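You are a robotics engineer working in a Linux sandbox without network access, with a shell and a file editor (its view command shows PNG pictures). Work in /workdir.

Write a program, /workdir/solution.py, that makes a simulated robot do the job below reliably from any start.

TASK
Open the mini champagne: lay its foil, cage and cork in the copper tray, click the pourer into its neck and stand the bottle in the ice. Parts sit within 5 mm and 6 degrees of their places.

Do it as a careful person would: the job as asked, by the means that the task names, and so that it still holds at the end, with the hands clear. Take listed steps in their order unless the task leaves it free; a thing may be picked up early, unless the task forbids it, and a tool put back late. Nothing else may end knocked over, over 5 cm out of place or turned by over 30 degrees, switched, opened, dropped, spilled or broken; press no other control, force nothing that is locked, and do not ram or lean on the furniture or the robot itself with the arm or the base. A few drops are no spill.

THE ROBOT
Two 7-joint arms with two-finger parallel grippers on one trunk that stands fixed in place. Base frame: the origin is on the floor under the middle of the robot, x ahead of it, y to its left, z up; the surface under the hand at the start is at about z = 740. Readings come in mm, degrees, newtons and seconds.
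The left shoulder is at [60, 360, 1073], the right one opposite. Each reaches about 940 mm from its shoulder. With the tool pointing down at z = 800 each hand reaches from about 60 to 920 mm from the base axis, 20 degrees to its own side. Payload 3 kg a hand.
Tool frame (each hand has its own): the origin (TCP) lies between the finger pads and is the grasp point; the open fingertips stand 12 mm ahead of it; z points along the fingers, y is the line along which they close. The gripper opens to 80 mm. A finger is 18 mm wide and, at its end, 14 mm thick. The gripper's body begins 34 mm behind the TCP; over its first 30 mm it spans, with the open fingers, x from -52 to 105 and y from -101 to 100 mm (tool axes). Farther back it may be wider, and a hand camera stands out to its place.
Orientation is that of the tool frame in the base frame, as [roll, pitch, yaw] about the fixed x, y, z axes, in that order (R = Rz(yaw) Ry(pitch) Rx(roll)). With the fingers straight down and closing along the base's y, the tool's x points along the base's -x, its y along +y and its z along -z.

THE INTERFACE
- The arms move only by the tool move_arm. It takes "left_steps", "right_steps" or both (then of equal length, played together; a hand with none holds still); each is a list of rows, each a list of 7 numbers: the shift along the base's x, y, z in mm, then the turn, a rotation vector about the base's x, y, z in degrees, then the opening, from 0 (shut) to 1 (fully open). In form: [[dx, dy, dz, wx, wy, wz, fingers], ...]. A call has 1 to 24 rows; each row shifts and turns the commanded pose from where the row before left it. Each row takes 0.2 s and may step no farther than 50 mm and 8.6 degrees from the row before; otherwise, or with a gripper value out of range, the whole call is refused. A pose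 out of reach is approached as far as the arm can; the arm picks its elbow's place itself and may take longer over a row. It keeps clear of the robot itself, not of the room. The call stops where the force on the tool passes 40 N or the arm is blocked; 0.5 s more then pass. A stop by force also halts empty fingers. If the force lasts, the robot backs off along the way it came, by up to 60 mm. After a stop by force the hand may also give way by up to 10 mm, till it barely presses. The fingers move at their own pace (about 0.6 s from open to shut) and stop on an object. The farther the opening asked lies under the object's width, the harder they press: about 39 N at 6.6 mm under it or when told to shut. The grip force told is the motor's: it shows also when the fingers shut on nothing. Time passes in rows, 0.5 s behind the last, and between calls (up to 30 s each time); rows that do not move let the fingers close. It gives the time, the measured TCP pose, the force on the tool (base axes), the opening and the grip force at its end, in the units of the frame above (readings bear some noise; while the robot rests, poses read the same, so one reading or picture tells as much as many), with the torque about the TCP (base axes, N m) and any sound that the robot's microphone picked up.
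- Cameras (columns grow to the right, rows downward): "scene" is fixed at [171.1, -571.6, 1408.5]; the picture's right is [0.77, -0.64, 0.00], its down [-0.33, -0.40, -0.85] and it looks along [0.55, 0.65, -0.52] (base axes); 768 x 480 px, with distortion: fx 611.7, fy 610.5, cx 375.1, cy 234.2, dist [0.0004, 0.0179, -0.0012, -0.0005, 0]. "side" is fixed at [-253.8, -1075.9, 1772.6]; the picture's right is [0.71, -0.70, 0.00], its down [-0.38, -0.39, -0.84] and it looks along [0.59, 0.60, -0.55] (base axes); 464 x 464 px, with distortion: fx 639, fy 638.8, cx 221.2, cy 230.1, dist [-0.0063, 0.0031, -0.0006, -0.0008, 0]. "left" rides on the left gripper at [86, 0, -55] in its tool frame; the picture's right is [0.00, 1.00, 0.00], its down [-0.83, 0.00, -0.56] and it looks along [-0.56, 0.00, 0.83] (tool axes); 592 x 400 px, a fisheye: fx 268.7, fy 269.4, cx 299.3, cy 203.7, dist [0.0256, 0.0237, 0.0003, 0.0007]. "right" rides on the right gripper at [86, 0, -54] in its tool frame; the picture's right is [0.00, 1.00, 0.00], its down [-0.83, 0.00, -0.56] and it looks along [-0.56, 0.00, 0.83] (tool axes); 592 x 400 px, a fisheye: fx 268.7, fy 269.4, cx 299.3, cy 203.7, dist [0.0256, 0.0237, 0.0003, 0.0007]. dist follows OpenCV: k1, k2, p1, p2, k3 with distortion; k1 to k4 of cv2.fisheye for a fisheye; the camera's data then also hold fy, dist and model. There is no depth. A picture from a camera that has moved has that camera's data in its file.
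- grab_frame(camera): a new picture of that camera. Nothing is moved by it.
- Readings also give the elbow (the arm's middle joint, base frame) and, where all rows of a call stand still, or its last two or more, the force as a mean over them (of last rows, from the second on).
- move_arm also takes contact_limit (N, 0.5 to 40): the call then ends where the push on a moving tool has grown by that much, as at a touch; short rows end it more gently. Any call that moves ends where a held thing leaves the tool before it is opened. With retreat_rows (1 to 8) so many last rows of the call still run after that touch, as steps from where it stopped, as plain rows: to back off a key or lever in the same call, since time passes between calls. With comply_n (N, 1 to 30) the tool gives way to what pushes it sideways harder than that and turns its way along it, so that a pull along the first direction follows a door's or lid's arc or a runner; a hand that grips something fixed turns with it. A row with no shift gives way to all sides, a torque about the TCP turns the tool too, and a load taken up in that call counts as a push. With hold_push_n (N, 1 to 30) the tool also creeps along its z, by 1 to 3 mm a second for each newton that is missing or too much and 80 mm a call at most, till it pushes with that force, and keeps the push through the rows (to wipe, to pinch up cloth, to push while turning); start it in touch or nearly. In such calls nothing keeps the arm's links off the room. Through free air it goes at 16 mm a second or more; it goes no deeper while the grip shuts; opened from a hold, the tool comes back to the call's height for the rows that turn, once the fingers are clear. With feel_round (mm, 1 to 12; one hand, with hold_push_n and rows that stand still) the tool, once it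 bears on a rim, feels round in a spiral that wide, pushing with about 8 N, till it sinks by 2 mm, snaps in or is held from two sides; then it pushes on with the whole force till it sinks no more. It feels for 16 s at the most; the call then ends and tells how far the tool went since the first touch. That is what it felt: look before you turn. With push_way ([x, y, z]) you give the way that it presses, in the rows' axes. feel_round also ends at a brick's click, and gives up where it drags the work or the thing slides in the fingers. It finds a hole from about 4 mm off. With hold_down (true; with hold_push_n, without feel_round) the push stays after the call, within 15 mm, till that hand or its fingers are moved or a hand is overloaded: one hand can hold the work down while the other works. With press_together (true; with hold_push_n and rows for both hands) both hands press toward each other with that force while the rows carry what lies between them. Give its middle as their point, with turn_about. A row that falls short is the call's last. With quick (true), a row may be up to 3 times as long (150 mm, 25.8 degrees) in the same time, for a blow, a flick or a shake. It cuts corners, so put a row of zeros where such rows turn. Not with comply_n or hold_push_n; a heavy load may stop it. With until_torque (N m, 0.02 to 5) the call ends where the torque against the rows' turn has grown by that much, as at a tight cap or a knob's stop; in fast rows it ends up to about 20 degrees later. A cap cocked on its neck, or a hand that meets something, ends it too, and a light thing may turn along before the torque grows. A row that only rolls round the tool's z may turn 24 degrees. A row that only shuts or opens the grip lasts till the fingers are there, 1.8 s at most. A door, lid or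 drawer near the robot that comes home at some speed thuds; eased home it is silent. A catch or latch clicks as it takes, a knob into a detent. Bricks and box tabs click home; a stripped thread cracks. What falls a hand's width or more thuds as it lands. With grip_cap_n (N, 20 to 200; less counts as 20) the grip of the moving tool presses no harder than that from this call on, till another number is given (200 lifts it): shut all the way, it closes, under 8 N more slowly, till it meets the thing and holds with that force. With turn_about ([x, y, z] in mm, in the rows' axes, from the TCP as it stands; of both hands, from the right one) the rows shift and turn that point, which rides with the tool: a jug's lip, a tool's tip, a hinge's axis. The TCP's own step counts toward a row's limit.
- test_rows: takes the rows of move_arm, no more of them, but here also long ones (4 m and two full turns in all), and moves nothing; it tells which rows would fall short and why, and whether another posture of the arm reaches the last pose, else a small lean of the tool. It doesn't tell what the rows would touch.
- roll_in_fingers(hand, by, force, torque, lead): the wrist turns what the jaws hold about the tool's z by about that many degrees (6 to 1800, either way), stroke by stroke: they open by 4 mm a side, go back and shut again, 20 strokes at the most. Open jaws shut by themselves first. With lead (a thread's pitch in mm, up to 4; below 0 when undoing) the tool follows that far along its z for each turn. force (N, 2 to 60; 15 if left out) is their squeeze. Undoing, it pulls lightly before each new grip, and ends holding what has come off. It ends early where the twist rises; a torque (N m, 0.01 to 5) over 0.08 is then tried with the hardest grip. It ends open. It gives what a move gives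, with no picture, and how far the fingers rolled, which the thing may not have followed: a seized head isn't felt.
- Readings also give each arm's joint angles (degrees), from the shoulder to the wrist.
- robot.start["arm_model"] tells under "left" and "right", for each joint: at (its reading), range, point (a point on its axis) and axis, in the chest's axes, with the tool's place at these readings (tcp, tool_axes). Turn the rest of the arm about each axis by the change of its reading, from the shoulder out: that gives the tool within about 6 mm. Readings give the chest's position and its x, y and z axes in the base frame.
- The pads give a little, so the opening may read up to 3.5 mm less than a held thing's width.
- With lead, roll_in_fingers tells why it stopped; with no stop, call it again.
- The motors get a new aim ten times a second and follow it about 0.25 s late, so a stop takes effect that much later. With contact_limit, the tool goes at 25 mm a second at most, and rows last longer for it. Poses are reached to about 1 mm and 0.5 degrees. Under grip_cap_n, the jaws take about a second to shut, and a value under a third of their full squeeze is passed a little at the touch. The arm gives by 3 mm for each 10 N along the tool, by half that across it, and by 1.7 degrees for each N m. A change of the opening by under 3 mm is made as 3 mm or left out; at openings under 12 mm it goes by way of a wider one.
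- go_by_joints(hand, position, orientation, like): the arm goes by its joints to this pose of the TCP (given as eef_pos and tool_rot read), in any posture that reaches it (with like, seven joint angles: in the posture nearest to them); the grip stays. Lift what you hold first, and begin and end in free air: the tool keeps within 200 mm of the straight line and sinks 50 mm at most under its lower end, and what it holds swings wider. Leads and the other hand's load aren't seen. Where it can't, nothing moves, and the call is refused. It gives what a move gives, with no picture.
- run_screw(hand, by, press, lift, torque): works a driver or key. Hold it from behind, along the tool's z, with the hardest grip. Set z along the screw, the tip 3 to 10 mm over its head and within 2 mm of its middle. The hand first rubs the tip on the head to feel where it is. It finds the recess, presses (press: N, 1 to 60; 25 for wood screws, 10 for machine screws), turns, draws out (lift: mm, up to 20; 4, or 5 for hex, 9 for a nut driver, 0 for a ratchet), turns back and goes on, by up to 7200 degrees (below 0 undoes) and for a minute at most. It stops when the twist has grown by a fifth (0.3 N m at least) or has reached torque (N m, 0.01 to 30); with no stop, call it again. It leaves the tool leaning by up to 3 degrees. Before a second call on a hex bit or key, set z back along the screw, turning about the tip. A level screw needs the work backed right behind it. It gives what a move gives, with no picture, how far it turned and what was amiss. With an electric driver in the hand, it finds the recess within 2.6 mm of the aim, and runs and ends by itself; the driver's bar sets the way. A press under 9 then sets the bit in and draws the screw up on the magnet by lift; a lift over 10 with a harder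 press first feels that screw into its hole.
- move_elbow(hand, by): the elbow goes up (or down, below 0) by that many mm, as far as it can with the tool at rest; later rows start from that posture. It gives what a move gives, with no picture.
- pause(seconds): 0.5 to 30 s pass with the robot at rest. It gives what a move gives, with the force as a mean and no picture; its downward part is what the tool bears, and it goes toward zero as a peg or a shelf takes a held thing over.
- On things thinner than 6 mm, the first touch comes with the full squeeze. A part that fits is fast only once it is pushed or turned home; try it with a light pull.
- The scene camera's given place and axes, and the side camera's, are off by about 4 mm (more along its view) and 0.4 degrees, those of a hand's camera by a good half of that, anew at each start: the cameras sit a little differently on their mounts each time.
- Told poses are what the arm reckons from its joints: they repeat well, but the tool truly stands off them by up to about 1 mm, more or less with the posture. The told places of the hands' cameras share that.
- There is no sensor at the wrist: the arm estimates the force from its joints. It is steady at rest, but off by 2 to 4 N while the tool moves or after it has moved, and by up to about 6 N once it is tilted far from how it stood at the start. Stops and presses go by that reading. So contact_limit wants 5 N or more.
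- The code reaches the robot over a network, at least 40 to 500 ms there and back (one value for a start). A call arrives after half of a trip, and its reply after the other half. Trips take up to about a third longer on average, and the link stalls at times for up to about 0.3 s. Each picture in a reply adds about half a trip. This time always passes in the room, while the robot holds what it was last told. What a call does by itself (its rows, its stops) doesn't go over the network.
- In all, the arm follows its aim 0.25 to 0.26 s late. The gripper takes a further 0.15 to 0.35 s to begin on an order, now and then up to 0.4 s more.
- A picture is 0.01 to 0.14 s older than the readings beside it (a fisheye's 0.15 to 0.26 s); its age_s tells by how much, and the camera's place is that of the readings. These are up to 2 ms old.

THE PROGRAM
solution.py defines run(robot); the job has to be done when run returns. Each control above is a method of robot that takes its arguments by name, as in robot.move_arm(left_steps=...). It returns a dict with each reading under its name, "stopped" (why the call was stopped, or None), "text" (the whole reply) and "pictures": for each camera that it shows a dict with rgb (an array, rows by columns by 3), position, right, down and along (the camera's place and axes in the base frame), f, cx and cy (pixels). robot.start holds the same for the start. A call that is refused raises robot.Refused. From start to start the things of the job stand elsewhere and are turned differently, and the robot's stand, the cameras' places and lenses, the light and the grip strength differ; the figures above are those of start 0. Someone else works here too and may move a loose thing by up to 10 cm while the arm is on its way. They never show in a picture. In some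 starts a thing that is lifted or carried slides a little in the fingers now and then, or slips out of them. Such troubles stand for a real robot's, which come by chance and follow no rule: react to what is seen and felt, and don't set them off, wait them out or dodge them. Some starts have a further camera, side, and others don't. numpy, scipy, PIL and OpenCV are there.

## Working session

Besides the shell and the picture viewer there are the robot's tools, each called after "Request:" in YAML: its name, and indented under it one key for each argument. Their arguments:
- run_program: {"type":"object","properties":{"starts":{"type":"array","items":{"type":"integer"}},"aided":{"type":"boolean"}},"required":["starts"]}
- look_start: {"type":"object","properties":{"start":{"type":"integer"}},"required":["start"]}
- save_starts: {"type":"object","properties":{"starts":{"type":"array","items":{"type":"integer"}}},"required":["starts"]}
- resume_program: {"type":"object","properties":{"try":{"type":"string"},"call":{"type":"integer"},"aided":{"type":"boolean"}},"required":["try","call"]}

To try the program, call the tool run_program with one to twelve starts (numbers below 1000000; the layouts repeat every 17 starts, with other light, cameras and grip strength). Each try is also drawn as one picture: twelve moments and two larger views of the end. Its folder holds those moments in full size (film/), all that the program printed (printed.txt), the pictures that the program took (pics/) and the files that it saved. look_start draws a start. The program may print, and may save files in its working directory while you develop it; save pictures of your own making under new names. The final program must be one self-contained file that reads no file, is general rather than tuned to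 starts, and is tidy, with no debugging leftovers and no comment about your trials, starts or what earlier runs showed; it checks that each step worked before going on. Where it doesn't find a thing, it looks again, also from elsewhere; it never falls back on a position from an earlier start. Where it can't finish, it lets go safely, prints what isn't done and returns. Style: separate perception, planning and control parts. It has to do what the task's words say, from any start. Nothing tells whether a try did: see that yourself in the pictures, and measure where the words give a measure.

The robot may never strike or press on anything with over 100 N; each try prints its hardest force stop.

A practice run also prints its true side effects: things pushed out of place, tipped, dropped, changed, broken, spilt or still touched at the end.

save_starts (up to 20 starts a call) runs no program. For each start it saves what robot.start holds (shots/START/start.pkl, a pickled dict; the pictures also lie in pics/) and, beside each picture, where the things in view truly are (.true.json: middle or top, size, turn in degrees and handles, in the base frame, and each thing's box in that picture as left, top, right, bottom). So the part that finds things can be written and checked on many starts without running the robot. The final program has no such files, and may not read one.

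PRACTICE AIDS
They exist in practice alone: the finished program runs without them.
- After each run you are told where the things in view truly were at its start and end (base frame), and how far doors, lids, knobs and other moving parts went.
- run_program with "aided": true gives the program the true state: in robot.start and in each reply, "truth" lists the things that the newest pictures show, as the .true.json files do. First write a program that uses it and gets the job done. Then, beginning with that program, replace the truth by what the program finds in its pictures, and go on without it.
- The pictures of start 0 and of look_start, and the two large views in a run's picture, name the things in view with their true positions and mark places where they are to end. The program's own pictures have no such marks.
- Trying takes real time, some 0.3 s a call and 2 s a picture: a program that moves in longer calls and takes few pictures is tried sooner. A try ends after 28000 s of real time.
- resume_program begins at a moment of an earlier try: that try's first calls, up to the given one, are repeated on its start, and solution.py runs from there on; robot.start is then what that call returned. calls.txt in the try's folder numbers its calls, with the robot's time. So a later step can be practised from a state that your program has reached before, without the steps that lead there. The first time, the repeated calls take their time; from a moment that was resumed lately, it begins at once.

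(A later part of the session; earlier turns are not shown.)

```bash
cd /workdir; sed -n 1,380p src/d_plan.py
```

```text
# ======================================================================================
# Planning
# ======================================================================================

LEAST_GAP = 2.5         # between the hand and anything that it is not to touch
ROOMY_GAP = 14.0        # more room than this gains nothing
SWING_GAP = 30.0        # while the arm swings by its joints
BERTHS = 113.0, 78.0    # the robot keeps the centres of a wrist and a flange this far from the balls that cover the other arm
FAR = 35.0              # distances are not worked out beyond this
SLIDE = 20.0            # a load may slide down in the fingers by this much, and then touches early
HOVER = SLIDE + 5       # so it is carried at least this high
ROW_SHIFT, ROW_TURN = 35.0, 7.0
TRAY_SHIFT, TRAY_TURN = 42.0, 23.0      # by which the tray may be slid; it then still counts as in its place
SPINS = Pose(axes=about(UP, HEADINGS))

# No camera watches the room beside the robot, so the arms stay out of it. There is least room on
# the left, where the elbow is therefore carried inside its shoulder.
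SIDES = [box((160, 375, 1360), (1500, 1500, 2500)), box((140, 425, 900), (400, 1500, 1360)),
         box((-900, 525, 0), (1500, 1500, 2500)), box((-900, -1500, 0), (1500, -780, 2500))]
ELBOW_SWING = {'left': 0.4, 'right': 0.0}     # sine of its angle off the vertical


class NoWay(Exception):
    """No motion was found that is in reach and clear of everything."""


class Arm:
    """Kinematics of one arm, for stacks of joint angles."""

    def __init__(self, start, side):
        model = start['arm_model'][side]
        chest = Pose(start['chest position'], np.array(start['chest axes']).T)
        self.side = side
        self.zero = np.array(model['at'])
        self.low, self.high = np.array(model['range']).T
        self.points = chest.place(np.array(model['point']))
        self.axes = unit(np.array(model['axis']) @ chest.axes.T)
        self.tool = chest @ Pose(model['tcp'], Rotation.from_matrix(np.array(model['tool_axes']).T).as_matrix())
        self.shoulder = self.points[0]
        self.column = drum(122, TABLE, self.shoulder[2] + 70).moved(Pose(self.shoulder * (1, 1, 0)))
        self.inward = -np.sign(self.shoulder[1])
        self.cross = np.cross(np.eye(3), self.axes[:, None])
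        self.swing = ELBOW_SWING[side]
        self.shunned = []   # postures at which the arm was stopped, or to which it would not go

    def forward(self, joints):
        """The tool's pose, and a point and the axis of each joint."""
        angle = np.radians(joints - self.zero)[..., None, None]
        spins = np.eye(3) + np.sin(angle) * self.cross + (1 - np.cos(angle)) * (self.cross @ self.cross)
        shifts = self.points - (spins @ self.points[..., None])[..., 0]
        rot, at = np.eye(3), np.zeros(3)
        points, axes = [], []
        for i in range(7):
            at, rot = at + (rot @ shifts[..., i, :, None])[..., 0], rot @ spins[..., i, :, :]
            points.append(at + rot @ self.points[i])
            axes.append(rot @ self.axes[i])
        return Pose(at, rot) @ self.tool, np.stack(points, -2), np.stack(axes, -2)

    def approach(self, joints, goal, rounds, swing=None):
        """Joint angles that put the tool at `goal`, and by how far they miss it."""
        for _ in range(rounds):
            tool, points, axes = self.forward(joints)
            miss = np.concatenate([goal.at - tool.at, 3.5 * turn_of(goal.axes @ np.swapaxes(tool.axes, -1, -2))], -1)
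            slopes = np.concatenate([np.cross(axes, tool.at[..., None, :] - points), 200 * axes], -1)
            inverse = slopes @ np.linalg.inv(np.swapaxes(slopes, -1, -2) @ slopes + 30 * np.eye(6))
            step = (inverse @ miss[..., None])[..., 0]
            if swing is not None:
                elbow, wrist = points[..., 3, :] - self.shoulder, unit(points[..., 5, :] - self.shoulder)
                inward = self.inward * unit(np.cross(UP, wrist))
                pull = np.sum(np.cross(axes, elbow[..., None, :]) * inward[..., None, :], -1) * (np.arange(7) < 3)
                pull = pull - (inverse @ (np.swapaxes(slopes, -1, -2) @ pull[..., None]))[..., 0]
                lack = swing * np.linalg.norm(np.cross(elbow, wrist), axis=-1) - np.sum(elbow * inward, -1)
                step = step + pull * (lack / (np.sum(pull * pull, -1) + 5000))[..., None]
            step = np.degrees(step)
            joints = joints + step * 20 / np.maximum(np.abs(step).max(-1, keepdims=True), 20)
            joints = np.clip(joints, self.low, self.high)
        return joints, np.linalg.norm(miss, axis=-1)

    def near(self, joints, goal):
        """The posture for a goal that is nearest to the given one, with the elbow in its usual place."""
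        return self.approach(self.approach(joints, goal, 22, self.swing)[0], goal, 4)[0]

    def solve(self, goals):
        """A natural posture for each goal, and its strain (infinite if out of reach)."""
        joints = np.tile([70 * self.swing, 35, -70 * self.swing, 100, 0, 60, 0], (len(goals), 1))
        now = self.forward(joints[0])[0]
        swing = wrap(bearing(goals.at - 200 * goals.z - self.shoulder) - bearing(now.at - self.shoulder))
        joints[:, 0] += swing * self.axes[0, 2]
        now, _, axes = self.forward(joints)
        middle = (self.low[6] + self.high[6]) / 2
        roll = np.sum(turn_of(goals.axes @ np.swapaxes(now.axes, -1, -2)) * axes[:, 6], -1)
        joints[:, 6] = middle + 0.8 * wrap(roll - middle)
        joints, miss = self.approach(self.near(joints, goals), goals, 1)
        return joints, np.where(miss < 1, self.strain(joints), np.inf)

    def track(self, joints, path):
        """The postures that rows along `path` lead to, and the worst strain among them."""
        postures, worst = [], 0.0
        for goal in path:
            reached, miss = self.approach(joints, goal, 4)
            worst = max(worst, self.strain(reached))
            if miss > 1.5 or np.abs(reached - joints).max() > 25 or worst == np.inf:
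                return None, np.inf
            postures.append(joints := reached)
        return np.array(postures), worst

    def strain(self, joints):
        """Zero for an easy posture; grows near the joints' ends, at full stretch and near shunned postures."""
        low, high = self.low.copy(), self.high.copy()
        low[3], high[5] = 28.0, 150.0
        room = np.minimum(joints - low, high - joints)
        doubt = sum(2 * ramp(np.abs(joints - posture).max(-1), 30, 5) for posture in self.shunned)
        return np.where(room.min(-1) < 7, np.inf, np.sum(np.maximum(1 - room / 28, 0) ** 2, -1) + doubt)

    def links(self, joints):
        """Balls that cover the arm from the elbow to the wrist: centres and radii."""
        tool, points, axes = self.forward(joints)
        elbow, wrist, along, across = points[..., 3, :], points[..., 5, :], axes[..., 4, :], axes[..., 5, :]
        back = along * np.sign(np.sum(along * (elbow - wrist), -1, keepdims=True))
        balls = [(elbow + 58 * axes[..., 3, :], 60), (elbow - 58 * axes[..., 3, :], 60),
                 (points[..., 2, :] * 0.8 + self.shoulder * 0.2, 65), (wrist + 300 * back, 65), (wrist + 215 * back, 62),
                 (wrist + 150 * back - 70 * across, 45), (wrist + 80 * back - 80 * across, 45),
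                 (wrist - 70 * across, 60), (wrist, 58), (tool.at - 215 * tool.z, 52)]
        return np.stack([centre for centre, _ in balls], -2), np.array([radius for _, radius in balls], float)

    def solids(self, joints, width):
        balls = [ball(*pair) for pair in zip(*self.links(joints))]
        return hand_solids(self.forward(joints)[0], width) + balls + [self.column]


def clearance(solids, tools, skin, floor=TABLE - 1.5):
    """The least distance from the solids and the table to points that ride with each of the tool poses."""
    points = tools.place(skin)
    low, high = points.min(1), points.max(1)
    least = np.minimum(low[:, 2] - floor, FAR)
    for solid in solids:
        bottom, top = solid.bounds()
        near = (np.maximum(low - top, bottom - high).max(1) < least) & (least > 0)
        if near.any():
            least[near] = np.minimum(least[near], solid.distance(points[near]).min(1))
    return least


BODY_SKIN = np.concatenate([solid.skin(9 if solid.bounds()[1][2] > -60 else 15) for solid in HAND_BODY])
BODY_SKIN = BODY_SKIN[np.min([solid.distance(BODY_SKIN) for solid in HAND_BODY], axis=0) > -0.5]
FINGER_ROOM = 5.0       # fingers need less room than the rest: they work next to things


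@cache
def finger_skin(width):
    return np.concatenate([solid.skin(9) for solid in fingers(width)])


def hand_gap(solids, tools, width):
    """How much room the hand has at each of these poses."""
    if len(tools) > 200:
        return np.concatenate([hand_gap(solids, tools[i:i + 200], width) for i in range(0, len(tools), 200)])
    finger_gap = clearance(solids, tools, finger_skin(width))
    return np.minimum(clearance(solids, tools, BODY_SKIN), finger_gap + FINGER_ROOM * (finger_gap >= LEAST_GAP))


def crowding(gap):
    return np.where(gap < LEAST_GAP, np.inf, 2 * np.maximum(1 - gap / ROOMY_GAP, 0) ** 2)


def sweep(a, b, long_way=False, shift=ROW_SHIFT, angle=ROW_TURN):
    """Poses from a to b that turn about the vertical and tilt about the closing line."""
    spin = wrap(bearing(b.axes[:, 1]) - bearing(a.axes[:, 1]))
    spin -= 360 * np.sign(spin) * long_way
    rest = turn_of((about(UP, spin) @ a.axes).T @ b.axes)
    rows = max(np.linalg.norm(b.at - a.at) / shift, (abs(spin) + np.linalg.norm(rest)) / angle)
    if rows < 1e-4:
        return []
    share = np.linspace(0, 1, int(np.ceil(rows)) + 1)[1:]
    return list(Pose(a.at + np.outer(share, b.at - a.at), about(UP, share * spin) @ a.axes @ turn(np.outer(share, rest))))


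def at_least(pose, height):
    return pose.shifted(UP * max(height - pose.at[2], 0))


def backed(tool, by):
    return tool.shifted(-by * tool.z)


@dataclass(frozen=True)
class Grip:
    """How a thing is taken and carried."""
    spots: tuple        # height on its axis and offset of the TCP towards the hand, the best first
    opening: float
    squeezes: tuple     # the next is used when the fingers have slid off
    lift: float         # how far it is raised before it is carried off
    standoff: float = 50.0
    tilts: tuple = tuple(np.arange(-180, 180, 7.5))
    spin_costs: tuple = (0.0,) * len(HEADINGS)      # for each of SPINS about the thing's axis
    light: bool = False     # the thing is squeezed only to loosen it, and is then carried in a light grip
    slide_off: float = 0.0  # how far the open fingers rise before they back off, lest a pad that clings drag the thing along

    def width(self, shape, height):
        """How far apart the fingers are when they hold the thing at this height."""
        return 2 * shape.radius_at(height + np.linspace(-7, 7, 8)).max()

    @cache
    def holds(self, shape):
        """The poses that the thing may have in the tool's frame, and the cost of each."""
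        poses, costs = [], []
        for rank, (height, offset) in enumerate(self.spots):
            for tilt in self.tilts:
                grasp = Pose((-offset * np.sign(tilt), 0, height), hand_frame(0, tilt))[None]
                pads = grasp.place(finger_skin(self.width(shape, height)))[0]
                fits = np.min(level_distance(pads, 0) - np.interp(pads[:, 2], shape.heights, shape.radii, 0, 0)) > -1
                gap = clearance(shape.solids, grasp, BODY_SKIN, -np.inf)[0]
                if fits and gap > LEAST_GAP and (20 < abs(tilt) < 160 or not offset):
                    poses.append(grasp.inverse())
                    costs.append(0.1 * rank + crowding(2 * gap) / 4)
        return join(poses), np.array(costs)


class EndGrip(Grip):
    """A grip on the two ends of a thing that lies too close to another to be taken by its sides."""

    def width(self, shape, height):
        return shape.length

    def holds(self, shape):
        grasps = join([Pose((-offset, 0, height), about(EX, self.tilts) @ hand_frame(0, 90)) for height, offset in self.spots])
        return grasps.inverse(), 0.1 * np.repeat(np.arange(len(self.spots)), len(self.tilts))


def fits_between(width, reading):
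    """Whether fingers with this reading may be holding something of this width."""
    return -4.5 < reading - width < 2.5


GENTLE, FIRM = (20, 26, 32, 200), (200,)
OFF_THE_WIRES = tuple(np.interp(np.abs(HEADINGS % 90 - 45), (5, 15, 25, 35), (8, 3, 0.2, 0)))     # a wire digs into a pad and sticks
GRIPS = {FOIL: Grip(((33, 0), (28, 0)), 54, GENTLE, 64, light=True),
         CAGE: Grip(((29, 0), (29, 4)), 47, FIRM, 56, spin_costs=OFF_THE_WIRES),
         CORK: Grip(((32, 0), (32, 4), (28, 0), (2, 0), (2, 9), (-3, 0)), 42, FIRM, 42),
         POURER: Grip(((38, 0), (28, 3)), 43, FIRM, 46),
         BOTTLE: Grip(((166, 0),), 54, FIRM, HOVER, standoff=70)}
END_GRIPS = {thing: EndGrip(((thing.length / 2, 9), (thing.length / 2, 12)), thing.length + 12, GENTLE, 45,
                            tilts=(-90, 90), light=thing is FOIL) for thing in SMALL}
BODY_GRIP = Grip(((83, 1),), FULL_OPENING, FIRM, HOVER, standoff=75, tilts=(-90,), slide_off=35)
WALL_GRIP = Grip(((80, 46),), 52, FIRM, 0, standoff=110, tilts=(-30, -15, 0, 15, 30))     # across the bucket's wall and the ice


@dataclass
class Load:
    """A thing in the hand."""
    shape: Round
    held: Pose      # in the tool's frame
    grip: Grip
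    base: Round = None      # what it was taken off

    @property
    def height(self):
        """Where on its axis it is held."""
        return self.held.inverse().at[2]

    def gap(self, solids, tools):
        heights = np.linspace(0, self.shape.length, 3 + int(self.shape.length // 12))
        rings = np.concatenate([RING[::5] * self.shape.radius_at(h) + UP * h for h in heights])
        sunk = join([tools, tools.shifted(-SLIDE / 2 * UP)])
        return clearance(solids, sunk, self.held.place(rings), floor=TABLE - ROOMY_GAP)

    def solids(self, tool):
        return [solid.moved(tool @ self.held) for solid in self.shape.solids]

    def slid(self, width):
        """The load as it must have slid along its axis for the fingers to be this far apart."""
        heights = self.height, *np.arange(self.shape.length)
        fitting = [height for height in heights if fits_between(self.grip.width(self.shape, height), width)]
        slide = min((self.height - height for height in fitting), key=abs, default=0)
        return replace(self, held=self.held @ Pose(UP * slide))


@dataclass(eq=False)
class Goal:
    """The poses at which a thing may be put, in the frame of the thing `anchor` (or of the robot)."""
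    places: Pose
    costs: np.ndarray   # for each place, and for each of SPINS by which the thing is turned off it
    rise: float         # from how far above it the thing is lowered
    anchor: object = None
    leans: tuple = ()   # ways in which it may be let go leaning: angles across and along the closing line


@dataclass
class Transfer:
    """How a thing is taken for the way to a goal."""
    load: Load
    goal: Goal
    pick: Pose
    posture: np.ndarray     # of the arm as it waits and looks before the pick
    cost: float


def travel(first, last):
    """The cost of going from one posture to another; a wrist that has to flip over makes it dear."""
    return np.sum(((last - first) / (300, 300, 300, 300, 150, 300, 280)) ** 2, -1)


def leant(tools, shape, places, lean):
    """Tool poses that tip a standing thing over the edge of its lower end."""
    along = unit(tools.axes[..., 1] * (1, 1, 0))
    way = unit(lean[0] * np.cross(along, UP) + lean[1] * along)
    end = 0 if places.flat().z[0, 2] > 0 else -1
    pivot = places.at + places.z * shape.heights[end] + shape.radii[end] * way
    return Pose(pivot, turn(np.cross(UP, way) * np.hypot(*lean))) @ tools.shifted(-pivot)


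class Planner:
    """Finds motions for one arm among the given solids."""

    def __init__(self, arm, solids, frames=None):
        self.arm, self.solids, self.frames = arm, solids + [arm.column], frames or {}

    def places(self, goal):
        return self.frames.get(goal.anchor, Pose()) @ goal.places

    def arm_gap(self, postures):
        centres, radii = self.arm.links(postures)
        gaps = [centres[..., 2] - TABLE] + [solid.distance(centres) for solid in self.solids]
        berths = [(solid.distance(centres[..., -2:, :]) - BERTHS).min(-1) for solid in self.solids if solid.pad]
        return np.min([(np.min(gaps, axis=0) - radii).min(-1), *berths], axis=0)

    def outreach(self, postures):
        """How deep the arm reaches into the room at the robot's sides."""
        centres, radii = self.arm.links(postures)
        return np.max([radii - side.distance(centres) for side in SIDES], axis=(0, -1))

    def rate(self, tools, width):
        """The cost of each tool pose, and a posture for it."""
        cost, postures = np.full(len(tools), np.inf), np.zeros((len(tools), 7))
        free = np.linalg.norm(backed(tools, 207).at - self.arm.shoulder, axis=1) < 820
        if free.any():
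            cost[free] = crowding(hand_gap(self.solids, tools[free], width))
        free = np.isfinite(cost)
        if free.any():
            postures[free], strain = self.arm.solve(tools[free])
            cost[free] += strain + crowding(self.arm_gap(postures[free]) / 2)
            cost[free] += crowding(LEAST_GAP - self.outreach(postures[free]) / 4)
        return cost, postures

    def follow(self, joints, path, width, load=None, spare=0.0):
        """The cost of a path from this posture, and the posture at its end."""
        if not path:
            return 0.0, joints
        postures, cost = self.arm.track(joints, path)
        if postures is None:
            return np.inf, None
        tools = join(path)
        gap = min(hand_gap(self.solids, tools, width).min(), self.arm_gap(postures).min() / 2)
        if load:
            gap = min(gap, load.gap(self.solids, tools).min())
        if self.outreach(postures).max() > max(self.outreach(joints), 0):
            return np.inf, None
        return cost + crowding(gap - spare), postures[-1]

    def route(self, joints, start, goal, width, load=None):
        """The lowest good way through the air: its cost, its poses and the posture at its end."""
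        best = np.inf, None, None
        spin = wrap(bearing(goal.axes[:, 1]) - bearing(start.axes[:, 1]))
        low, high = sorted((start.at[2], goal.at[2]))
        for long_way in (False, True)[:1 + (abs(spin) > 50)]:
            for height in (low, (low + high) / 2, high, high + 40, high + 100, high + 170):
                a, b = at_least(start, height), at_least(goal, height)
                path = sweep(start, a) + sweep(a, b, long_way) + sweep(b, goal)
                cost, posture = self.follow(joints, path, width, load, spare=1.5)
                cost += (height - low) / 400 + long_way * 0.3
                if cost < best[0]:
                    best = cost, path, posture
                if best[0] < (height - low) / 400 + 0.5:
                    return best
        return best

    def swing_clear(self, joints, goal, width):
        """Whether the arm can go straight by its joints from one posture to the other."""
        if self.arm.strain(goal) >= 2:
            return False
```

```bash
cd /workdir; sed -n 380,730p src/d_plan.py
```

```text
            return False
        postures = np.linspace(joints, goal, 3 + int(np.abs(goal - joints).max() / 4))
        tools, outreach = self.arm.forward(postures)[0], self.outreach(postures)
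        straight = np.linspace(tools.at[0], tools.at[-1], len(postures))
        return (np.linalg.norm(tools.at - straight, axis=1).max() < 170 and tools.at[:, 2].min() > straight[:, 2].min() - 35
                and outreach.max() < max(outreach[0] + 1, 0)
                and self.arm_gap(postures).min() > SWING_GAP and hand_gap(self.solids, tools, width).min() > SWING_GAP)

    def swings(self, first, last, width, choices):
        """Postures by which the arm can swing from one posture to the other, or None; so many stops between are tried."""
        if self.swing_clear(first, last, width):
            return [last]
        chance = np.random.default_rng(0)
        stops = first + chance.uniform(-0.1, 1.1, (1500, 1)) * (last - first) + chance.normal(0, (30, 15, 8, 15, 20, 15, 15), (1500, 7))
        stops += chance.normal(0, 25, (1500, 1)) * (1, 0, -1, 0, 0, 0, 0)
        stops = stops[np.isfinite(self.arm.strain(stops)) & (self.outreach(stops) < max(self.outreach(first), 0))]
        stops = stops[np.argsort(np.linalg.norm(stops - first, axis=1) + np.linalg.norm(stops - last, axis=1))]
        early, late = [], []
        for stop in stops[:choices]:
            leaves, arrives = self.swing_clear(first, stop, width), self.swing_clear(stop, last, width)
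            if leaves and arrives:
                return [stop, last]
            for a, b in [(stop, b) for b in late[:8] if leaves] + [(a, stop) for a in early[:8] if arrives]:
                if self.swing_clear(a, b, width):
                    return [a, b, last]
            early += [stop] * int(leaves)
            late += [stop] * int(arrives)

    def ways_out(self, joints, width):
        """Paths from this posture into free air, each with the posture at its end."""
        tool = self.arm.forward(joints)[0]
        home = unit((self.arm.shoulder - tool.at) * (1, 1, 0))
        for height, back in ((220, 0), (280, 0), (280, 70), (160, 0), (340, 70), (220, 100), (340, 150), (280, -70), (0, 0)):
            high = at_least(tool, TABLE + height)
            end = high.shifted(back * home)
            if hand_gap(self.solids, end[None], width)[0] > SWING_GAP:
                for path in (sweep(tool, high) + sweep(high, end), sweep(tool, end)):
                    cost, posture = self.follow(joints, path, width)
                    if cost < np.inf and self.arm_gap(posture) > SWING_GAP:
                        yield path, posture
                        break

    def retreat(self, joints, width):
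        """The short straight path that takes an empty hand into the freest air."""
        tool, best = self.arm.forward(joints)[0], (-np.inf, [])
        for way in unit(lattice(*[(-1, 0, 1)] * 3)):
            path = sweep(tool, tool.shifted(80 * way))
            cost, posture = self.follow(joints, path, width)
            if cost < np.inf:
                room = min(self.arm_gap(posture), 80) + 2 * hand_gap(self.solids, tool.shifted(80 * way)[None], width)[0]
                best = max(best, (room / 40 - cost - self.arm.strain(posture), path), key=lambda choice: choice[0])
        return best[1]

    def journey(self, joints, posture, width):
        """How an empty hand gets into a posture: legs that are lists of poses, or postures to swing to."""
        if self.arm.swing and joints[1] < 1:
            # The elbow is behind the shoulder; it comes over the top while the arm is turned inward.
            stops = [np.array([*arm, 0, 70, joints[6]]) for arm in ((-15, -20, 78, 128), (77, 3, -5, 124))]
            if all(self.swing_clear(a, b, width) for a, b in zip([joints] + stops, stops)):
                return stops + self.journey(stops[-1], posture, width)
        start, goal = self.arm.forward(joints)[0], self.arm.forward(posture)[0]
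        cost, path, reached = self.route(joints, start, goal, width)
        if cost < 2.5 and np.abs(reached - posture).max() < (8 if self.arm.swing else 20):
            return [path]
        pairs = list(product(*[islice(self.ways_out(end, width), 3) for end in (joints, posture)]))
        for choices in (0, 500):
            for (leaving, first), (arriving, last) in pairs[::4] if choices else pairs:
                if stops := self.swings(first, last, width, choices):
                    return [leaving, *stops, arriving[-2::-1] + [goal]]
        if path is None:
            raise NoWay(f'the {self.arm.side} arm has no clear way')
        return [path]

    def stations(self, tools, width):
        """Costs and postures for tool poses by thing, by spin about the thing's axis and by hold.

        Where the thing lies on its side, only the spins with a level closing line count.
        """
        slant = np.abs(tools.axes[..., 2, 1])
        level = (slant < slant.min(1, keepdims=True) + 0.02) & (tools.z[..., 2] < 0.05)
        costs, postures = np.full(level.shape, np.inf), np.zeros(level.shape + (7,))
        costs[level], postures[level] = self.rate(tools[level], width)
        costs += 0.5 * (1 + tools.z[..., 2])
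        if self.arm.side == 'left':     # it comes from its own side and leaves the middle to the right arm
            costs += 3 * (1 - tools.z @ towards(-55))
        return costs, postures

    def pickings(self, things, held, grip):
        tools = things[:, None, None] @ SPINS[:, None] @ held.inverse()
        costs, postures = self.stations(tools, grip.opening)
        return tools, costs + np.array(grip.spin_costs)[:, None], postures

    def placings(self, shape, held, goal, width):
        """Tool poses, costs and postures at a goal, by place and lean, by spin and by hold; and the place of each."""
        places = self.places(goal)[:, None, None]
        level = places @ SPINS[:, None] @ held.inverse()
        variants = [level] + [leant(level, shape, places, lean) for lean in goal.leans]
        tools = Pose(np.concatenate([v.at for v in variants]), np.concatenate([v.axes for v in variants]))
        leaning = np.repeat([0] + [0.2 + np.hypot(*lean) / 14 for lean in goal.leans], len(places))
        foot = (CAMERA.inverse() @ held).at - goal.rise * (tools.axes @ CAMERA.axes)[..., 2, :]
        unseen = angle_between(unit(foot), UP) > 42
        costs, postures = self.stations(tools, width)
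        return tools, costs + leaning[:, None, None] + 1.5 * unseen, postures, np.tile(np.arange(len(places)), len(variants))

    def onward(self, shape, grip, things, goal):
        """For each pose of a thing and each of SPINS: the cost of bringing it from there to the goal."""
        held, hold_costs = grip.holds(shape)
        picking = self.pickings(things, held, grip)[1]
        usable, count = np.isfinite(picking).any((0, 1)), len(HEADINGS)
        if not usable.any():
            return np.full((len(things), count), np.inf)
        _, placing, _, sites = self.placings(shape, held[usable], goal, grip.opening)
        after = np.array([np.min(placing + np.roll(goal.costs[sites], spin, 1)[..., None], (0, 1)) for spin in range(count)])
        picking = (picking + hold_costs)[..., usable]
        return np.array([np.min(np.roll(picking, -spin, 1) + after, (1, 2)) for spin in range(count)]).T

    def carriage(self, joints, start, place, load, rise):
        """The cost of carrying a load to a place and leaving it there, and the way to above that place."""
        width, above = load.grip.opening, place.shifted(rise * UP)
        cost, path, joints = self.route(joints, start, above, width, load)
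        for leg in (sweep(above, place, shift=20), sweep(place, backed(place, load.grip.standoff), shift=20)):
            if cost < np.inf:
                more, joints = self.follow(joints, leg, width)
                cost = max(cost, more)
        return cost, path

    def transfer(self, shape, pose, grip, goal):
        """The best way to take a thing for this goal, or None."""
        held, hold_costs = grip.holds(shape)
        picks, pick_costs, postures = (a[0] for a in self.pickings(pose[None], held, grip))
        for hold in np.flatnonzero(np.isfinite(pick_costs).any(0)):
            shut = finger_skin(grip.width(shape, held[hold].inverse().at[2]) - 3)
            pick_costs[clearance(self.solids, picks[:, hold], shut) < 0, hold] = np.inf
        usable = np.flatnonzero(np.isfinite(pick_costs).any(0))
        if not len(usable):
            return None
        places, place_costs, end_postures, sites = self.placings(shape, held[usable], goal, grip.opening)
        spin, hold = np.nonzero(np.isfinite(pick_costs))
        site, end_spin, end_hold = np.nonzero(np.isfinite(place_costs))
        i, j = np.nonzero(hold[:, None] == usable[end_hold])
        picks, places = picks[spin, hold], places[site, end_spin, end_hold]
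        costs = (pick_costs[spin, hold] + hold_costs[hold])[i] + place_costs[site, end_spin, end_hold][j]
        costs += travel(postures[spin, hold][i], end_postures[site, end_spin, end_hold][j])
        costs += goal.costs[sites[site[j]], end_spin[j] - spin[i]]
        best, tried = None, {}
        for k in np.argsort(costs)[:np.isfinite(costs).sum()]:
            if sum(tried.values()) >= 60 or (best and (costs[k] > best.cost - 0.3 or sum(tried.values()) >= 16)):
                break
            ends = ('pick', i[k]), ('place', j[k])
            if any(tried.get(end, 0) >= 2 for end in ends):
                continue
            tried.update({end: tried.get(end, 0) + 1 for end in ends})
            pick, posture, load = picks[i[k]], postures[spin[i[k]], hold[i[k]]], Load(shape, held[hold[i[k]]], grip)
            lifted = pick.shifted(grip.lift * UP)
            reach_cost, waiting = self.follow(posture, sweep(pick, backed(pick, grip.standoff), shift=17), grip.opening)
            lift_cost, raised = self.follow(posture, sweep(pick, lifted), grip.opening)
            if reach_cost + lift_cost < np.inf:
                cost = costs[k] + max(reach_cost, lift_cost, self.carriage(raised, lifted, places[j[k]], load, goal.rise)[0]) / 2
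                if cost < (best.cost if best else np.inf):
                    best = Transfer(replace(load, held=pick.inverse() @ pose), goal, pick, waiting, cost)
        return best

    def delivery(self, joints, tool, load, goal):
        """Where the held thing is to be let go, in the goal's frame, and the way to above there."""
        places, costs, postures, sites = self.placings(load.shape, load.held[None], goal, load.grip.opening)
        places, costs = places.flat(), (costs + goal.costs[sites, :, None] + travel(joints, postures)).ravel()
        best = np.inf, None, None
        for k in np.argsort(costs)[:min(np.isfinite(costs).sum(), 14)]:
            if costs[k] < best[0] - 0.3:
                cost, path = self.carriage(joints, tool, places[k], load, goal.rise)
                best = min(best, (costs[k] + cost / 2, places[k] @ load.held, path), key=lambda way: way[0])
        if best[0] == np.inf:
            raise NoWay(f'there is no clear way to put down the {load.shape.name}')
        return self.frames.get(goal.anchor, Pose()).inverse() @ best[1], best[2]

    def sidesteps(self, joints, tool, load, steps):
        """The paths for those of the steps that the hand can make with its load."""
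        paths = (sweep(tool, tool.shifted(step)) for step in steps)
        return (path for path in paths if self.follow(joints, path, load.grip.opening, load)[0] < np.inf)

    def tow(self, tray, place):
        """The best way to take the tray by its bucket for sliding it to another place, or None."""
        (height, radius), width = WALL_GRIP.spots[0], WALL_GRIP.opening
        headings, tilts, sides = lattice(HEADINGS, WALL_GRIP.tilts, (-90, 90)).T
        grasps = Pose(radius * towards(headings + sides) + (TRAY.bucket_x, 0, height), hand_frame(headings, tilts))
        grasps = grasps[clearance(TRAY.solids, grasps, BODY_SKIN, -np.inf) > 2 * LEAST_GAP]
        picks, ends = tray @ grasps, place @ grasps
        (costs, postures), (end_costs, _) = self.rate(picks, width), self.rate(ends, width)
        # The fingers pass on little torque, so they should be on the line of the friction under the tray.
        start, end = (pose.place(TRAY.weight_centre[None])[0] for pose in (tray, place))
        arc = TRAY.bearing_radius * np.radians(wrap(place.yaw - tray.yaw))
        lever = (TRAY.bearing_radius * arc + np.cross(start - picks.at, end - start)[:, 2]) / np.hypot(level_distance(start, end), arc)
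        costs += end_costs + (lever / 30) ** 2 + 1 + picks.z[:, 2]
        for k in np.argsort(costs)[:min(np.isfinite(costs).sum(), 30)]:
            rise, waiting = self.follow(postures[k], sweep(picks[k], backed(picks[k], WALL_GRIP.standoff)), width)
            slide, _ = self.follow(postures[k], sweep(picks[k], ends[k]) + sweep(ends[k], backed(ends[k], WALL_GRIP.standoff)), width)
            if rise + slide < np.inf:
                return Transfer(Load(TRAY, grasps[k].inverse(), WALL_GRIP), None, picks[k], waiting, costs[k])

    def lookout(self, target, distance, used, fronts):
        """A posture from which the camera sees the target: from one of `fronts`, and away from the places already used."""
        headings, tilts = lattice(HEADINGS, (25, 10, -10, -35, -60)).T
        axes = hand_frame(headings, tilts) @ CAMERA.axes
        cameras = Pose(target - distance * axes[..., 2], axes)
        costs, postures = self.rate(cameras @ CAMERA.inverse(), FULL_OPENING)
        for solid in self.solids:
            costs += 3 * np.array([solid.entry(camera.at, camera.z) < distance - 30 for camera in cameras])
        for eye in used:
            costs += 2 * ramp(np.linalg.norm(cameras.at - eye, axis=1), distance / 2, 0)
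        costs += (angle_between(-cameras.z[:, None], fronts).min(1) / 40) ** 2
        if costs.min() == np.inf:
            raise NoWay('there is no place to look from')
        return postures[costs.argmin()]


def spread_out(costs, count, apart):
    """The indices of the cheapest points of AREA that lie at least `apart` from each other."""
    costs, chosen = costs.copy(), []
    while len(chosen) < count and costs.min() < np.inf:
        chosen.append(costs.argmin())
        costs[level_distance(AREA, AREA[chosen[-1]]) < apart] = np.inf
    return np.array(chosen, int)


def shortfall(value, wanted, scale):
    return np.maximum((wanted - value) / scale, 0) ** 2


def free_spin(places, costs, rise, anchor=None):
    return Goal(places, np.zeros((len(places), len(HEADINGS))) + np.reshape(costs, (-1, 1)), rise, anchor)


def filling_cost(arm, solids, tray):
    """How hard it is for an arm to put the parts into the tray at this pose; under 1 if it has many good ways for each."""
    planner, total = Planner(arm, solids + [solid.moved(tray) for solid in TRAY.solids], {TRAY: tray}), 0.0
    for part in PARTS:
        held, hold_costs = GRIPS[part].holds(part)
        steep = (IN_TRAY[part] @ held.inverse()).z[:, 2] < -0.6
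        costs = planner.placings(part, held[steep], tray_goal(part, False), GRIPS[part].opening)[1] + hold_costs[steep]
        total += 1 / (0.05 + np.exp(-2 * costs).sum())
        planner.solids += [solid.moved(tray @ IN_TRAY[part]) for solid in part.solids]
    return total


def tray_in_reach(scene, arm):
    """Where the tray is to be slid, a little, so that the arm reaches the parts' places; None if it may stay."""
    tray, solids = scene.pose(TRAY), scene.solids(TRAY, BOTTLE, *PARTS)
    best = filling_cost(arm, solids, tray) - 1, None
    if best[0] < 0:
        return None
    room, rim = scene.room(TRAY).reshape(len(AREA_X), -1), appearance_of(TRAY).track

    def gap(pose):
        cells = np.clip(np.rint((pose.place(rim) - AREA[0])[:, :2] / CELL).astype(int), 0, np.array(room.shape) - 1)
        return room[tuple(cells.T)].min()

    nearer = bearing(arm.shoulder - tray.at)
    for spin in np.linspace(-TRAY_TURN, TRAY_TURN, 5):
        places = (Pose(tray.at + share * TRAY_SHIFT * towards(nearer + aside), about(UP, spin) @ tray.axes)
                  for share in (1, 0.5) for aside in (0, -25, 25, -50, 50))
        for place in islice((place for place in places if gap(place) >= min(gap(tray), 20)), 1):
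            cost = filling_cost(arm, solids, place) + 0.4 * abs(spin) / TRAY_TURN
            best = min(best, (cost, place), key=lambda way: way[0])
    return best[1]


def work_goal(scene, shoulder):
    """Where the bottle may be opened: in easy reach of the arm at `shoulder`, and out of that arm's ways."""
    reach = level_distance(AREA, shoulder)
    costs = shortfall(-reach, -690, 60) + shortfall(reach, 520, 60) + level_distance(AREA, scene.pose(BOTTLE).at) / 400
    for site in [scene.pose(POURER).at] + [(scene.pose(TRAY) @ place).at for place in IN_TRAY.values()]:
        way = (site - shoulder) * (1, 1, 0)
        nearest = shoulder + np.outer(np.clip((AREA - shoulder) @ way / (way @ way), 0, 1), way)
        aside = level_distance(AREA, nearest) * np.sign(np.cross(way, AREA - shoulder)[:, 2])
        costs += shortfall(aside, 180, 60)
    room = scene.room(BOTTLE)
    costs += np.where(room < 45, np.inf, shortfall(room, 70, 30))
    spots = spread_out(costs, 16, 25)
    return free_spin(Pose(AREA[spots]), costs[spots], HOVER)


def staging_spots(scene, thing, near, shoulder, others):
    """Free spots of the table at which a thing may be set down to be taken in another way."""
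    reach, room = level_distance(AREA, shoulder), scene.room(thing)
    costs = shortfall(-reach, -640, 60) + shortfall(reach, 500, 60) + level_distance(AREA, near) / 500
    costs += np.where(room < 50, np.inf, shortfall(room, 90, 40)) + shortfall(scene.clutter_distance(), 170, 50)
    costs += shortfall(np.min([solid.distance(AREA + 60 * UP) for solid in others], axis=0), 150, 50)
    in_place = thing is BOTTLE and room[level_distance(AREA, near).argmin()] > 35
    return [near * (1, 1, 0) + TABLE * UP] * int(in_place) + list(AREA[spread_out(costs, 3, 70)])


def rest_goal(shape, spots):
    """Any way of putting a thing down at these spots."""
    ways = [np.eye(3)[None]] + [HEAD_DOWN[None], about(UP, HEADINGS) @ about(EY, 90)] * (shape in SMALL)
    return free_spin(join([shape.resting(spot, axes, TABLE) for spot in spots for axes in ways]), 0, HOVER)


def tray_goal(thing, keep_yaw):
    costs = np.where(HEADINGS == 0, 0, np.inf if keep_yaw else 0)[None]
    if thing is BOTTLE:
        return Goal(IN_TRAY[thing][None], costs, TRAY.bucket_top - TRAY.well_floor + HOVER, TRAY)
    return Goal(IN_TRAY[thing][None], costs, TRAY.bucket_top + 4, TRAY, tuple((0, lean) for lean in (-6, 6, -12, 12, -18, 18, -23, 23)))


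NECK_GOAL = free_spin(Pose(UP * SEATS[POURER, BOTTLE])[None], 0, 42, BOTTLE)


def lying_at(shape, spot, tilt):
    """A thing on its side on the table, in each of HEADINGS."""
    return shape.resting(spot, about(UP, HEADINGS) @ about(EY, tilt), TABLE)


def stopovers(planner, shape, pose, grip, goal, spots):
    """Goals on the table, standing or lying, from which a thing can be taken anew for its goal."""
    upright = planner.places(goal).axes[0]
    for spot in spots:
        stand = goal
        if shape is not POURER:     # it cannot stand by itself
            standing = shape.resting(spot, upright[None], TABLE)
            stand = Goal(standing, planner.onward(shape, grip, standing, goal), HOVER)
            if np.isinf(goal.costs).any():
                stand.costs += (wrap(HEADINGS) / 70) ** 2
            if pose.z @ upright[:, 2] < 0.7:
                stand.leans = tuple((lean, 0) for lean in (-8, 8, -16, 16, -23, 23))
            yield stand
        if shape in SMALL:
            costs = planner.onward(shape, grip, lying_at(shape, spot, shape.tilts[0]), stand).min(1)
            yield free_spin(lying_at(shape, spot, 90), costs, HOVER)


def plan_transfer(planner, shape, pose, grip, goal, spots):
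    """The next move that brings a thing towards its goal: directly, or by way of the table."""
    best = planner.transfer(shape, pose, grip, replace(goal, leans=()))
    if goal.leans and (best is None or best.cost > 1.5):
        best = planner.transfer(shape, pose, grip, goal) or best
    if best:
        return replace(best, goal=goal)
    ways = ((grip, stop) for stop in stopovers(planner, shape, pose, grip, goal, spots))
    if shape in SMALL and abs(pose.z[2]) < 0.7:
        clear = (free_spin(lying_at(shape, spot, shape.tilts[0])[::3], 0, HOVER) for spot in spots)
        ways = chain(ways, ((END_GRIPS[shape], stop) for stop in clear))
    return next(filter(None, (planner.transfer(shape, pose, *way) for way in ways)), None)
```

```bash
cd /workdir; cat src/e_control.py; cat dev/tail.py
```

```text
# ======================================================================================
# Control
# ======================================================================================

MOST_ROWS = 24
STILL = np.zeros(6)
TOUCH = 7.0     # the force that tells of a touch, safely above the noise of a moving arm


class Setback(Exception):
    """A step has not had its effect, but may be tried again."""


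def shift_row(shift):
    return np.append(shift, np.zeros(3))


def roll_pitch_yaw(axes):
    yaw = bearing(axes[:, 0])
    rest = about(UP, -yaw) @ axes
    return np.degrees([np.arctan2(-rest[1, 2], rest[1, 1]), np.arctan2(-rest[2, 0], rest[0, 0])]).tolist() + [float(yaw)]


class Rig:
    """The link to the robot, with its latest readings and the sounds that it has picked up."""

    def __init__(self, robot):
        self.robot, self.reading, self.sounds = robot, robot.start, ''

    def call(self, control, **arguments):
        """Runs a control and returns why it was stopped, if it was."""
        try:
            self.reading = getattr(self.robot, control)(**arguments)
        except self.robot.Refused as refusal:
            raise Setback(f'{control} was refused: {refusal}') from refusal
        self.sounds += ' '.join(line for line in self.reading['text'].splitlines() if line.startswith('heard'))
        return self.reading['stopped']

    def picture(self, camera):
        self.call('pause', seconds=0.5)     # pictures are older than the poses told with them
        return self.robot.grab_frame(camera=camera)['pictures'][camera]


class Hand:
    """Drives one arm with its gripper and camera."""

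    def __init__(self, rig, side):
        self.rig, self.side = rig, side
        self.arm = Arm(rig.robot.start, side)
        self.opening = self.width   # as asked of the fingers
        self.load = None
        self.mount_error = Pose()

    def read(self, name):
        return np.array(self.rig.reading[f'{self.side}_{name}'], float)

    @property
    def tool(self):
        return Pose(self.read('eef_pos'), Rotation.from_euler('xyz', self.read('tool_rot'), degrees=True).as_matrix())

    @property
    def joints(self):
        return self.read('joint angles')

    @property
    def width(self):
        return float(self.read('width'))

    @property
    def holding(self):
        return self.read('grip_force') > 1 and self.width > 8

    def solids(self):
        return self.arm.solids(self.joints, self.width)

    def calibrate(self):
        self.open(FULL_OPENING)
        picture = self.rig.picture(self.side)
        self.mount_error = calibrate_camera(picture, self.tool)

    def look(self):
        picture = self.rig.picture(self.side)
        return View(picture, self.mount_error, hand_solids(self.tool, self.width))

    def play(self, steps, **options):
        rows = [[*map(float, step), min(self.opening / FULL_OPENING, 1.0)] for step in steps]
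        return self.rig.call('move_arm', **{f'{self.side}_steps': rows}, **options)

    def set_fingers(self, opening, **options):
        """Asks for an opening, and waits till the fingers are there or have come to rest on something."""
        self.opening, before = opening, np.inf
        for _ in range(4):
            self.play([STILL], **options)
            if min(abs(self.width - opening), abs(self.width - before)) < 0.7:
                break
            before = self.width

    def grip_lightly(self, width):
        """Seeks the opening at which the fingers just hold. They make no small steps, so each try starts from wider."""
        opening = width - 0.6
        for _ in range(10):
            self.set_fingers(opening + 8)
            self.set_fingers(opening)
            force = self.read('grip_force')
            if 2 < force < 7.5:
                break
            opening += 0.3 if force > 2 else -0.4

    def open(self, width):
        self.load = None
        if abs(width - self.opening) > 1:
            self.set_fingers(width)

    def follow(self, path, **options):
        """Runs along a path, and returns why it was stopped, if it was."""
        while path:
            path = sweep(self.tool, path[0]) + path[1:]
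            poses, path = join([self.tool] + path[:MOST_ROWS]), path[MOST_ROWS:]
            if len(poses) > 1 and (stopped := self.play(np.hstack(poses[:-1].step_to(poses[1:])), **options)):
                return stopped
            if not self.tool.near(poses[-1], 12, 4):
                return 'the pose is out of reach'

    def move(self, path):
        if stopped := self.follow(path):
            self.arm.shunned.append(self.joints)
            raise Setback(f'the {self.side} arm was stopped: {stopped}')

    def move_to(self, goal, step=ROW_SHIFT):
        self.move(sweep(self.tool, goal, shift=step))

    def settle(self, goal):
        """Moves to a pose in free air as closely as the arm can."""
        for _ in range(2):
            if not self.tool.near(goal, 1, 0.7):
                self.move_to(goal, 15)

    def feel_to(self, goal, step=5.0, force=TOUCH):
        """Moves slowly towards a pose, and tells whether a touch ended the move."""
        return bool(self.follow(sweep(self.tool, goal, shift=step), contact_limit=force))

    def swing(self, posture):
        tool = self.arm.forward(posture)[0]
        self.arm.shunned.append(posture)    # unless the arm gets there
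        if stopped := self.rig.call('go_by_joints', hand=self.side, position=tool.at.tolist(),
                                    orientation=roll_pitch_yaw(tool.axes), like=posture.tolist()):
            raise Setback(f'the {self.side} arm was stopped: {stopped}')
        self.arm.shunned.pop()

    def leave(self, grip):
        """Opens, and backs off from what the fingers held."""
        self.open(grip.opening)
        raised = self.tool.shifted(grip.slide_off * UP)
        self.move(sweep(self.tool, raised, shift=6) + sweep(raised, backed(self.tool, grip.standoff), shift=12))

    def loosen(self):
        """Pulls straight up in short steps, and tells whether what the fingers hold came off its seat."""
        pops = self.rig.sounds.count('pop')
        for step in range(8):
            if self.play([shift_row(1.5 * UP)] * 2) or not self.holding:
                break
            if self.rig.sounds.count('pop') > pops or (step > 1 and self.read('force')[2] > -TOUCH):
                return True
        return False

    def lift(self, goal):
        """Pulls straight up to a pose, slowly at first, and tells whether the load came along."""
        for _ in range(3):      # a light grip may be told as lost while it still holds
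            slow = self.tool.shifted(UP * min(goal.at[2] - self.tool.at[2], 30))
            stopped = self.follow(sweep(self.tool, slow, shift=3) + sweep(slow, goal, shift=10))
            free = self.holding and self.read('force')[2] > -15
            if not (stopped and free):
                return free
        return False

    def lower(self, release):
        """Lowers the load till it bears on something, and tells how far above the release that is."""
        if self.tool.at[2] < release.at[2] + SLIDE + 3 or not self.feel_to(release.shifted((SLIDE + 2) * UP)):
            before = np.inf
            while self.tool.at[2] < before - 1.5:    # an early touch counts once it repeats
                before = self.tool.at[2]
                if not self.feel_to(release.shifted(-1.2 * UP), 1.2, 5) or self.tool.at[2] < release.at[2] + 3:
                    break
        return self.tool.at[2] - release.at[2]

    def set_down(self, release):
        if (early := self.lower(release)) > SLIDE:
            raise Setback(f'the {self.load.shape.name} met something on its way down')
        return early

    def press_home(self):
        """Pushes down, harder each time, and tells whether a click was heard."""
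        self.rig.sounds = ''
        for force in (14, 21, 26, 30):
            self.play([STILL] * 10, hold_push_n=force, push_way=[0, 0, -1])
            if 'snap' in self.rig.sounds:
                break
        self.ease()
        return 'snap' in self.rig.sounds

    def feel_round(self):
        """Feels for a hole under the load, which bears on its rim, and tells whether the load sank in."""
        height = self.tool.at[2]
        self.play([STILL] * 10, hold_push_n=8, push_way=[0, 0, -1], feel_round=6)
        self.ease()
        return self.tool.at[2] < height - 6

    def ease(self):
        """Raises the arm's aim until the tool no longer presses down."""
        for _ in range(8):
            push = self.read('force')[2]
            if push < 3:
                break
            self.play([shift_row(UP * min(0.4 * push, 4)), STILL, STILL])


# ---- dev tail (not part of the final program)
import time as _t, pickle as _pk, traceback as _tb
np.set_printoptions(precision=1, suppress=True, linewidth=200)
_NAMES = {'chiller tray': 'tray', 'mini champagne bottle': 'bottle', 'gold foil': 'foil', 'wire cage': 'cage', 'small cork': 'cork', 'copper pourer': 'pourer', 'bottle leaflet': 'leaflet'}
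_S = dict(n=0, pics=0, truth={}, job=None, t0=_t.process_time(), log=open('log.txt', 'w'), snaps=[])
def _log(*a):
    print(*a, file=_S['log'], flush=True)
def _desc(t):
    h = bearing(t.axes[:, 1]) - 90
    return f"{t.at} h{wrap(h):.0f} t{np.degrees(np.arctan2(t.z @ towards(h), -t.z[2])):.0f} l{np.degrees(np.arcsin(t.axes[2, 1])):.0f}"
def _truth(r):
    for t in r.get('truth') or []:
        _S['truth'][_NAMES.get(t['name'], t['name'])] = t
_S['last'] = {}
def _watch(r):
    job = _S['job']
    for t in r.get('truth') or []:
        if t['name'] not in _NAMES: continue
        n = _NAMES[t['name']]; c = np.array(t['centre'], float)
        if n in ('foil', 'cage', 'cork') and any(p.name == n for p in job.scene.bases): continue
        hands = [h for h in (job.left, job.right) if h.load and h.load.shape.name == n and h.holding]
        if not hands and n == 'pourer' and job.right.load and job.right.load.shape.name == 'bottle': hands = [job.right]
        if hands: key = (hands[0].side, id(hands[0].load)); v = hands[0].tool.local(c)
        else: key = None; v = c
        old = _S['last'].get(n)
        if old and old[0] == key and np.linalg.norm(v - old[1]) < 2: continue
        if old and old[0] == key: _log(f"    !! {n} {'SLID in ' + key[0] if key else 'MOVED'} by {v - old[1]} now {c} yaw {t.get('yaw')} tilt {t.get('tilt')}")
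        _S['last'][n] = key, v
_call = Rig.call
def _c(self, control, **a):
    _S['n'] += 1
    try: r = _call(self, control, **a)
    except Setback as e: _log('  REFUSED', control, e); raise
    _watch(self.reading)
    if control != 'pause':
        side = a.get('hand') or ('left' if 'left_steps' in a else 'right'); R = self.reading; h = getattr(_S['job'], side)
        opts = {k: v for k, v in a.items() if k not in ('left_steps', 'right_steps', 'hand', 'position', 'orientation', 'like', 'push_way')}
        _log(f"  #{_S['n']} {R['time']:.0f}s {side[0]} {'J' if 'hand' in a else len(a[side + '_steps'])} {opts or ''} {_desc(h.tool)} F{h.read('force')} w{h.width}/{h.read('grip_force'):.0f} q{h.joints.round().astype(int)}",
             f"dq{np.abs(h.joints - a['like']).max():.0f}" if 'like' in a else '', r or '', *[l for l in R['text'].splitlines() if l.startswith('heard')])
    return r
Rig.call = _c
def _p(self, camera):
    self.call('pause', seconds=0.5); _S['n'] += 1; _S['pics'] += 1
    r = self.robot.grab_frame(camera=camera); _S['truth'] = {}; _truth(r); job = _S['job']; h = getattr(job, camera); sc = job.scene
    _log(f"  #{_S['n']} picture {_S['pics']} {camera}")
    def P(p): return (np.array(p.at), np.array(p.axes))
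    _S['snaps'].append(dict(n=_S['n'], side=camera, reading={k: v for k, v in self.reading.items() if k != 'pictures'}, mount=P(h.mount_error), truth=dict(_S['truth']),
        poses={k.name: P(v) for k, v in sc.poses.items()}, bases={k.name: v.name for k, v in sc.bases.items()}, bare=sc.bare.astype(np.int8),
        load=h.load and (h.load.shape.name, P(h.load.held)), picture={k: v for k, v in r['pictures'][camera].items()}))
    return r['pictures'][camera]
Rig.picture = _p
def _err(thing, pose):
    t = _S['truth'].get('pourer' if thing is STAND else thing.name)
    if not t or thing is LEAFLET: return ''
    mid = pose.at if thing in (TRAY, STAND) else pose.at + pose.z * {'bottle': 190}.get(thing.name, getattr(thing, 'length', 0)) / 2
    return f"ERR {mid - t['centre']} yaw {wrap(pose.yaw - t['yaw']):.1f} tilt {angle_between(pose.z, UP):.1f}/{t.get('tilt')}"
def _wrap(cls, name, show):
    f = getattr(cls, name)
    def g(self, *a, **k):
        t = _t.process_time()
        try: r = f(self, *a, **k)
        except (NoWay, Setback) as e: _log(f'    {name} raised {e!r} ({_t.process_time() - t:.1f}s)'); raise
        _log(f'    {name}', show(self, r, *a), f'({_t.process_time() - t:.1f}s)'); return r
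    setattr(cls, name, g)
def _seen(s, r, thing, *a): return f"{thing.name} {r} " + (f"{s.poses[thing].at} y{s.poses[thing].yaw:.1f} z{s.poses[thing].z} {_err(thing, s.poses[thing])}" if r else '')
_wrap(Scene, 'confirm', _seen); _wrap(Scene, 'find', _seen)
_wrap(Scene, 'label_is_clear', lambda s, r: r)
_wrap(Hand, 'lower', lambda s, r, *a: f'{r:.1f}')
_wrap(Scene, 'misplacement', lambda s, r, thing: f'{thing.name} {r:.1f} views {len(s.sightings.get(thing, []))}')
_wrap(Job, 'approach', lambda s, r, hand, thing, plan: f"{thing.name} cost {r.cost:.1f} pick {_desc(r.pick)} anchor {r.goal and r.goal.anchor and r.goal.anchor.name}")
_wrap(Job, 'carry', lambda s, r, *a: _desc(r))
_wrap(Planner, 'journey', lambda s, r, *a: [len(l) if isinstance(l, list) else 'J' for l in r])
_wrap(Planner, 'delivery', lambda s, r, *a: len(r[1]))
_init = Job.__init__
def _i(self, robot): _S['job'] = self; _init(self, robot); _truth(robot.start)
Job.__init__ = _i
_run = run
def run(robot):
    try: _run(robot)
    except Exception: _log(_tb.format_exc()); print(_tb.format_exc()[-900:])
    _pk.dump(dict(snaps=_S['snaps'], start={k: v for k, v in robot.start.items() if k != 'pictures'}), open('snaps.pkl', 'wb'))
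    print(f"calls {_S['n']} pictures {_S['pics']} cpu {_t.process_time() - _S['t0']:.0f}s time {_S['job'].rig.reading['time']:.0f}s")
import resource as _rs
_run2 = run
def run(robot):
    _run2(robot); print('rss', _rs.getrusage(_rs.RUSAGE_SELF).ru_maxrss // 1024)
_ct = cage_twist
def cage_twist(pose, view):
    r = _ct(pose, view); t = _S['truth'].get('cage'); _log(f"    twist {r} " + (f"err {wrap(pose.yaw + r - t['yaw']):.1f}" if t else '')); return r
_run3 = run
def run(robot):
    _run3(robot)
    if not robot.start.get('truth'): return
    T = {}
    for s in _S['snaps']: T.update(s['truth'])
    for t in robot.grab_frame(camera='scene').get('truth') or []: T[_NAMES.get(t['name'], t['name'])] = t
    tray = Pose(T['tray']['centre'], about(UP, T['tray']['yaw']))
    out = [f"{p.name} {level_distance(tray.local(np.array(T[p.name]['centre'], float)), IN_TRAY[p].at):.1f}/z{T[p.name]['centre'][2]:.0f}/t{T[p.name].get('tilt')}" for p in (*PARTS, BOTTLE) if p.name in T]
    line = 'SCORE ' + ' '.join(out) + ' yaws ' + ' '.join(f"{wrap(T[n]['yaw'] - T['tray']['yaw']):.0f}" for n in ('cage', 'bottle') if n in T) + f" pourer z{T['pourer']['centre'][2]:.0f}"
    print(line); _log(line)
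```

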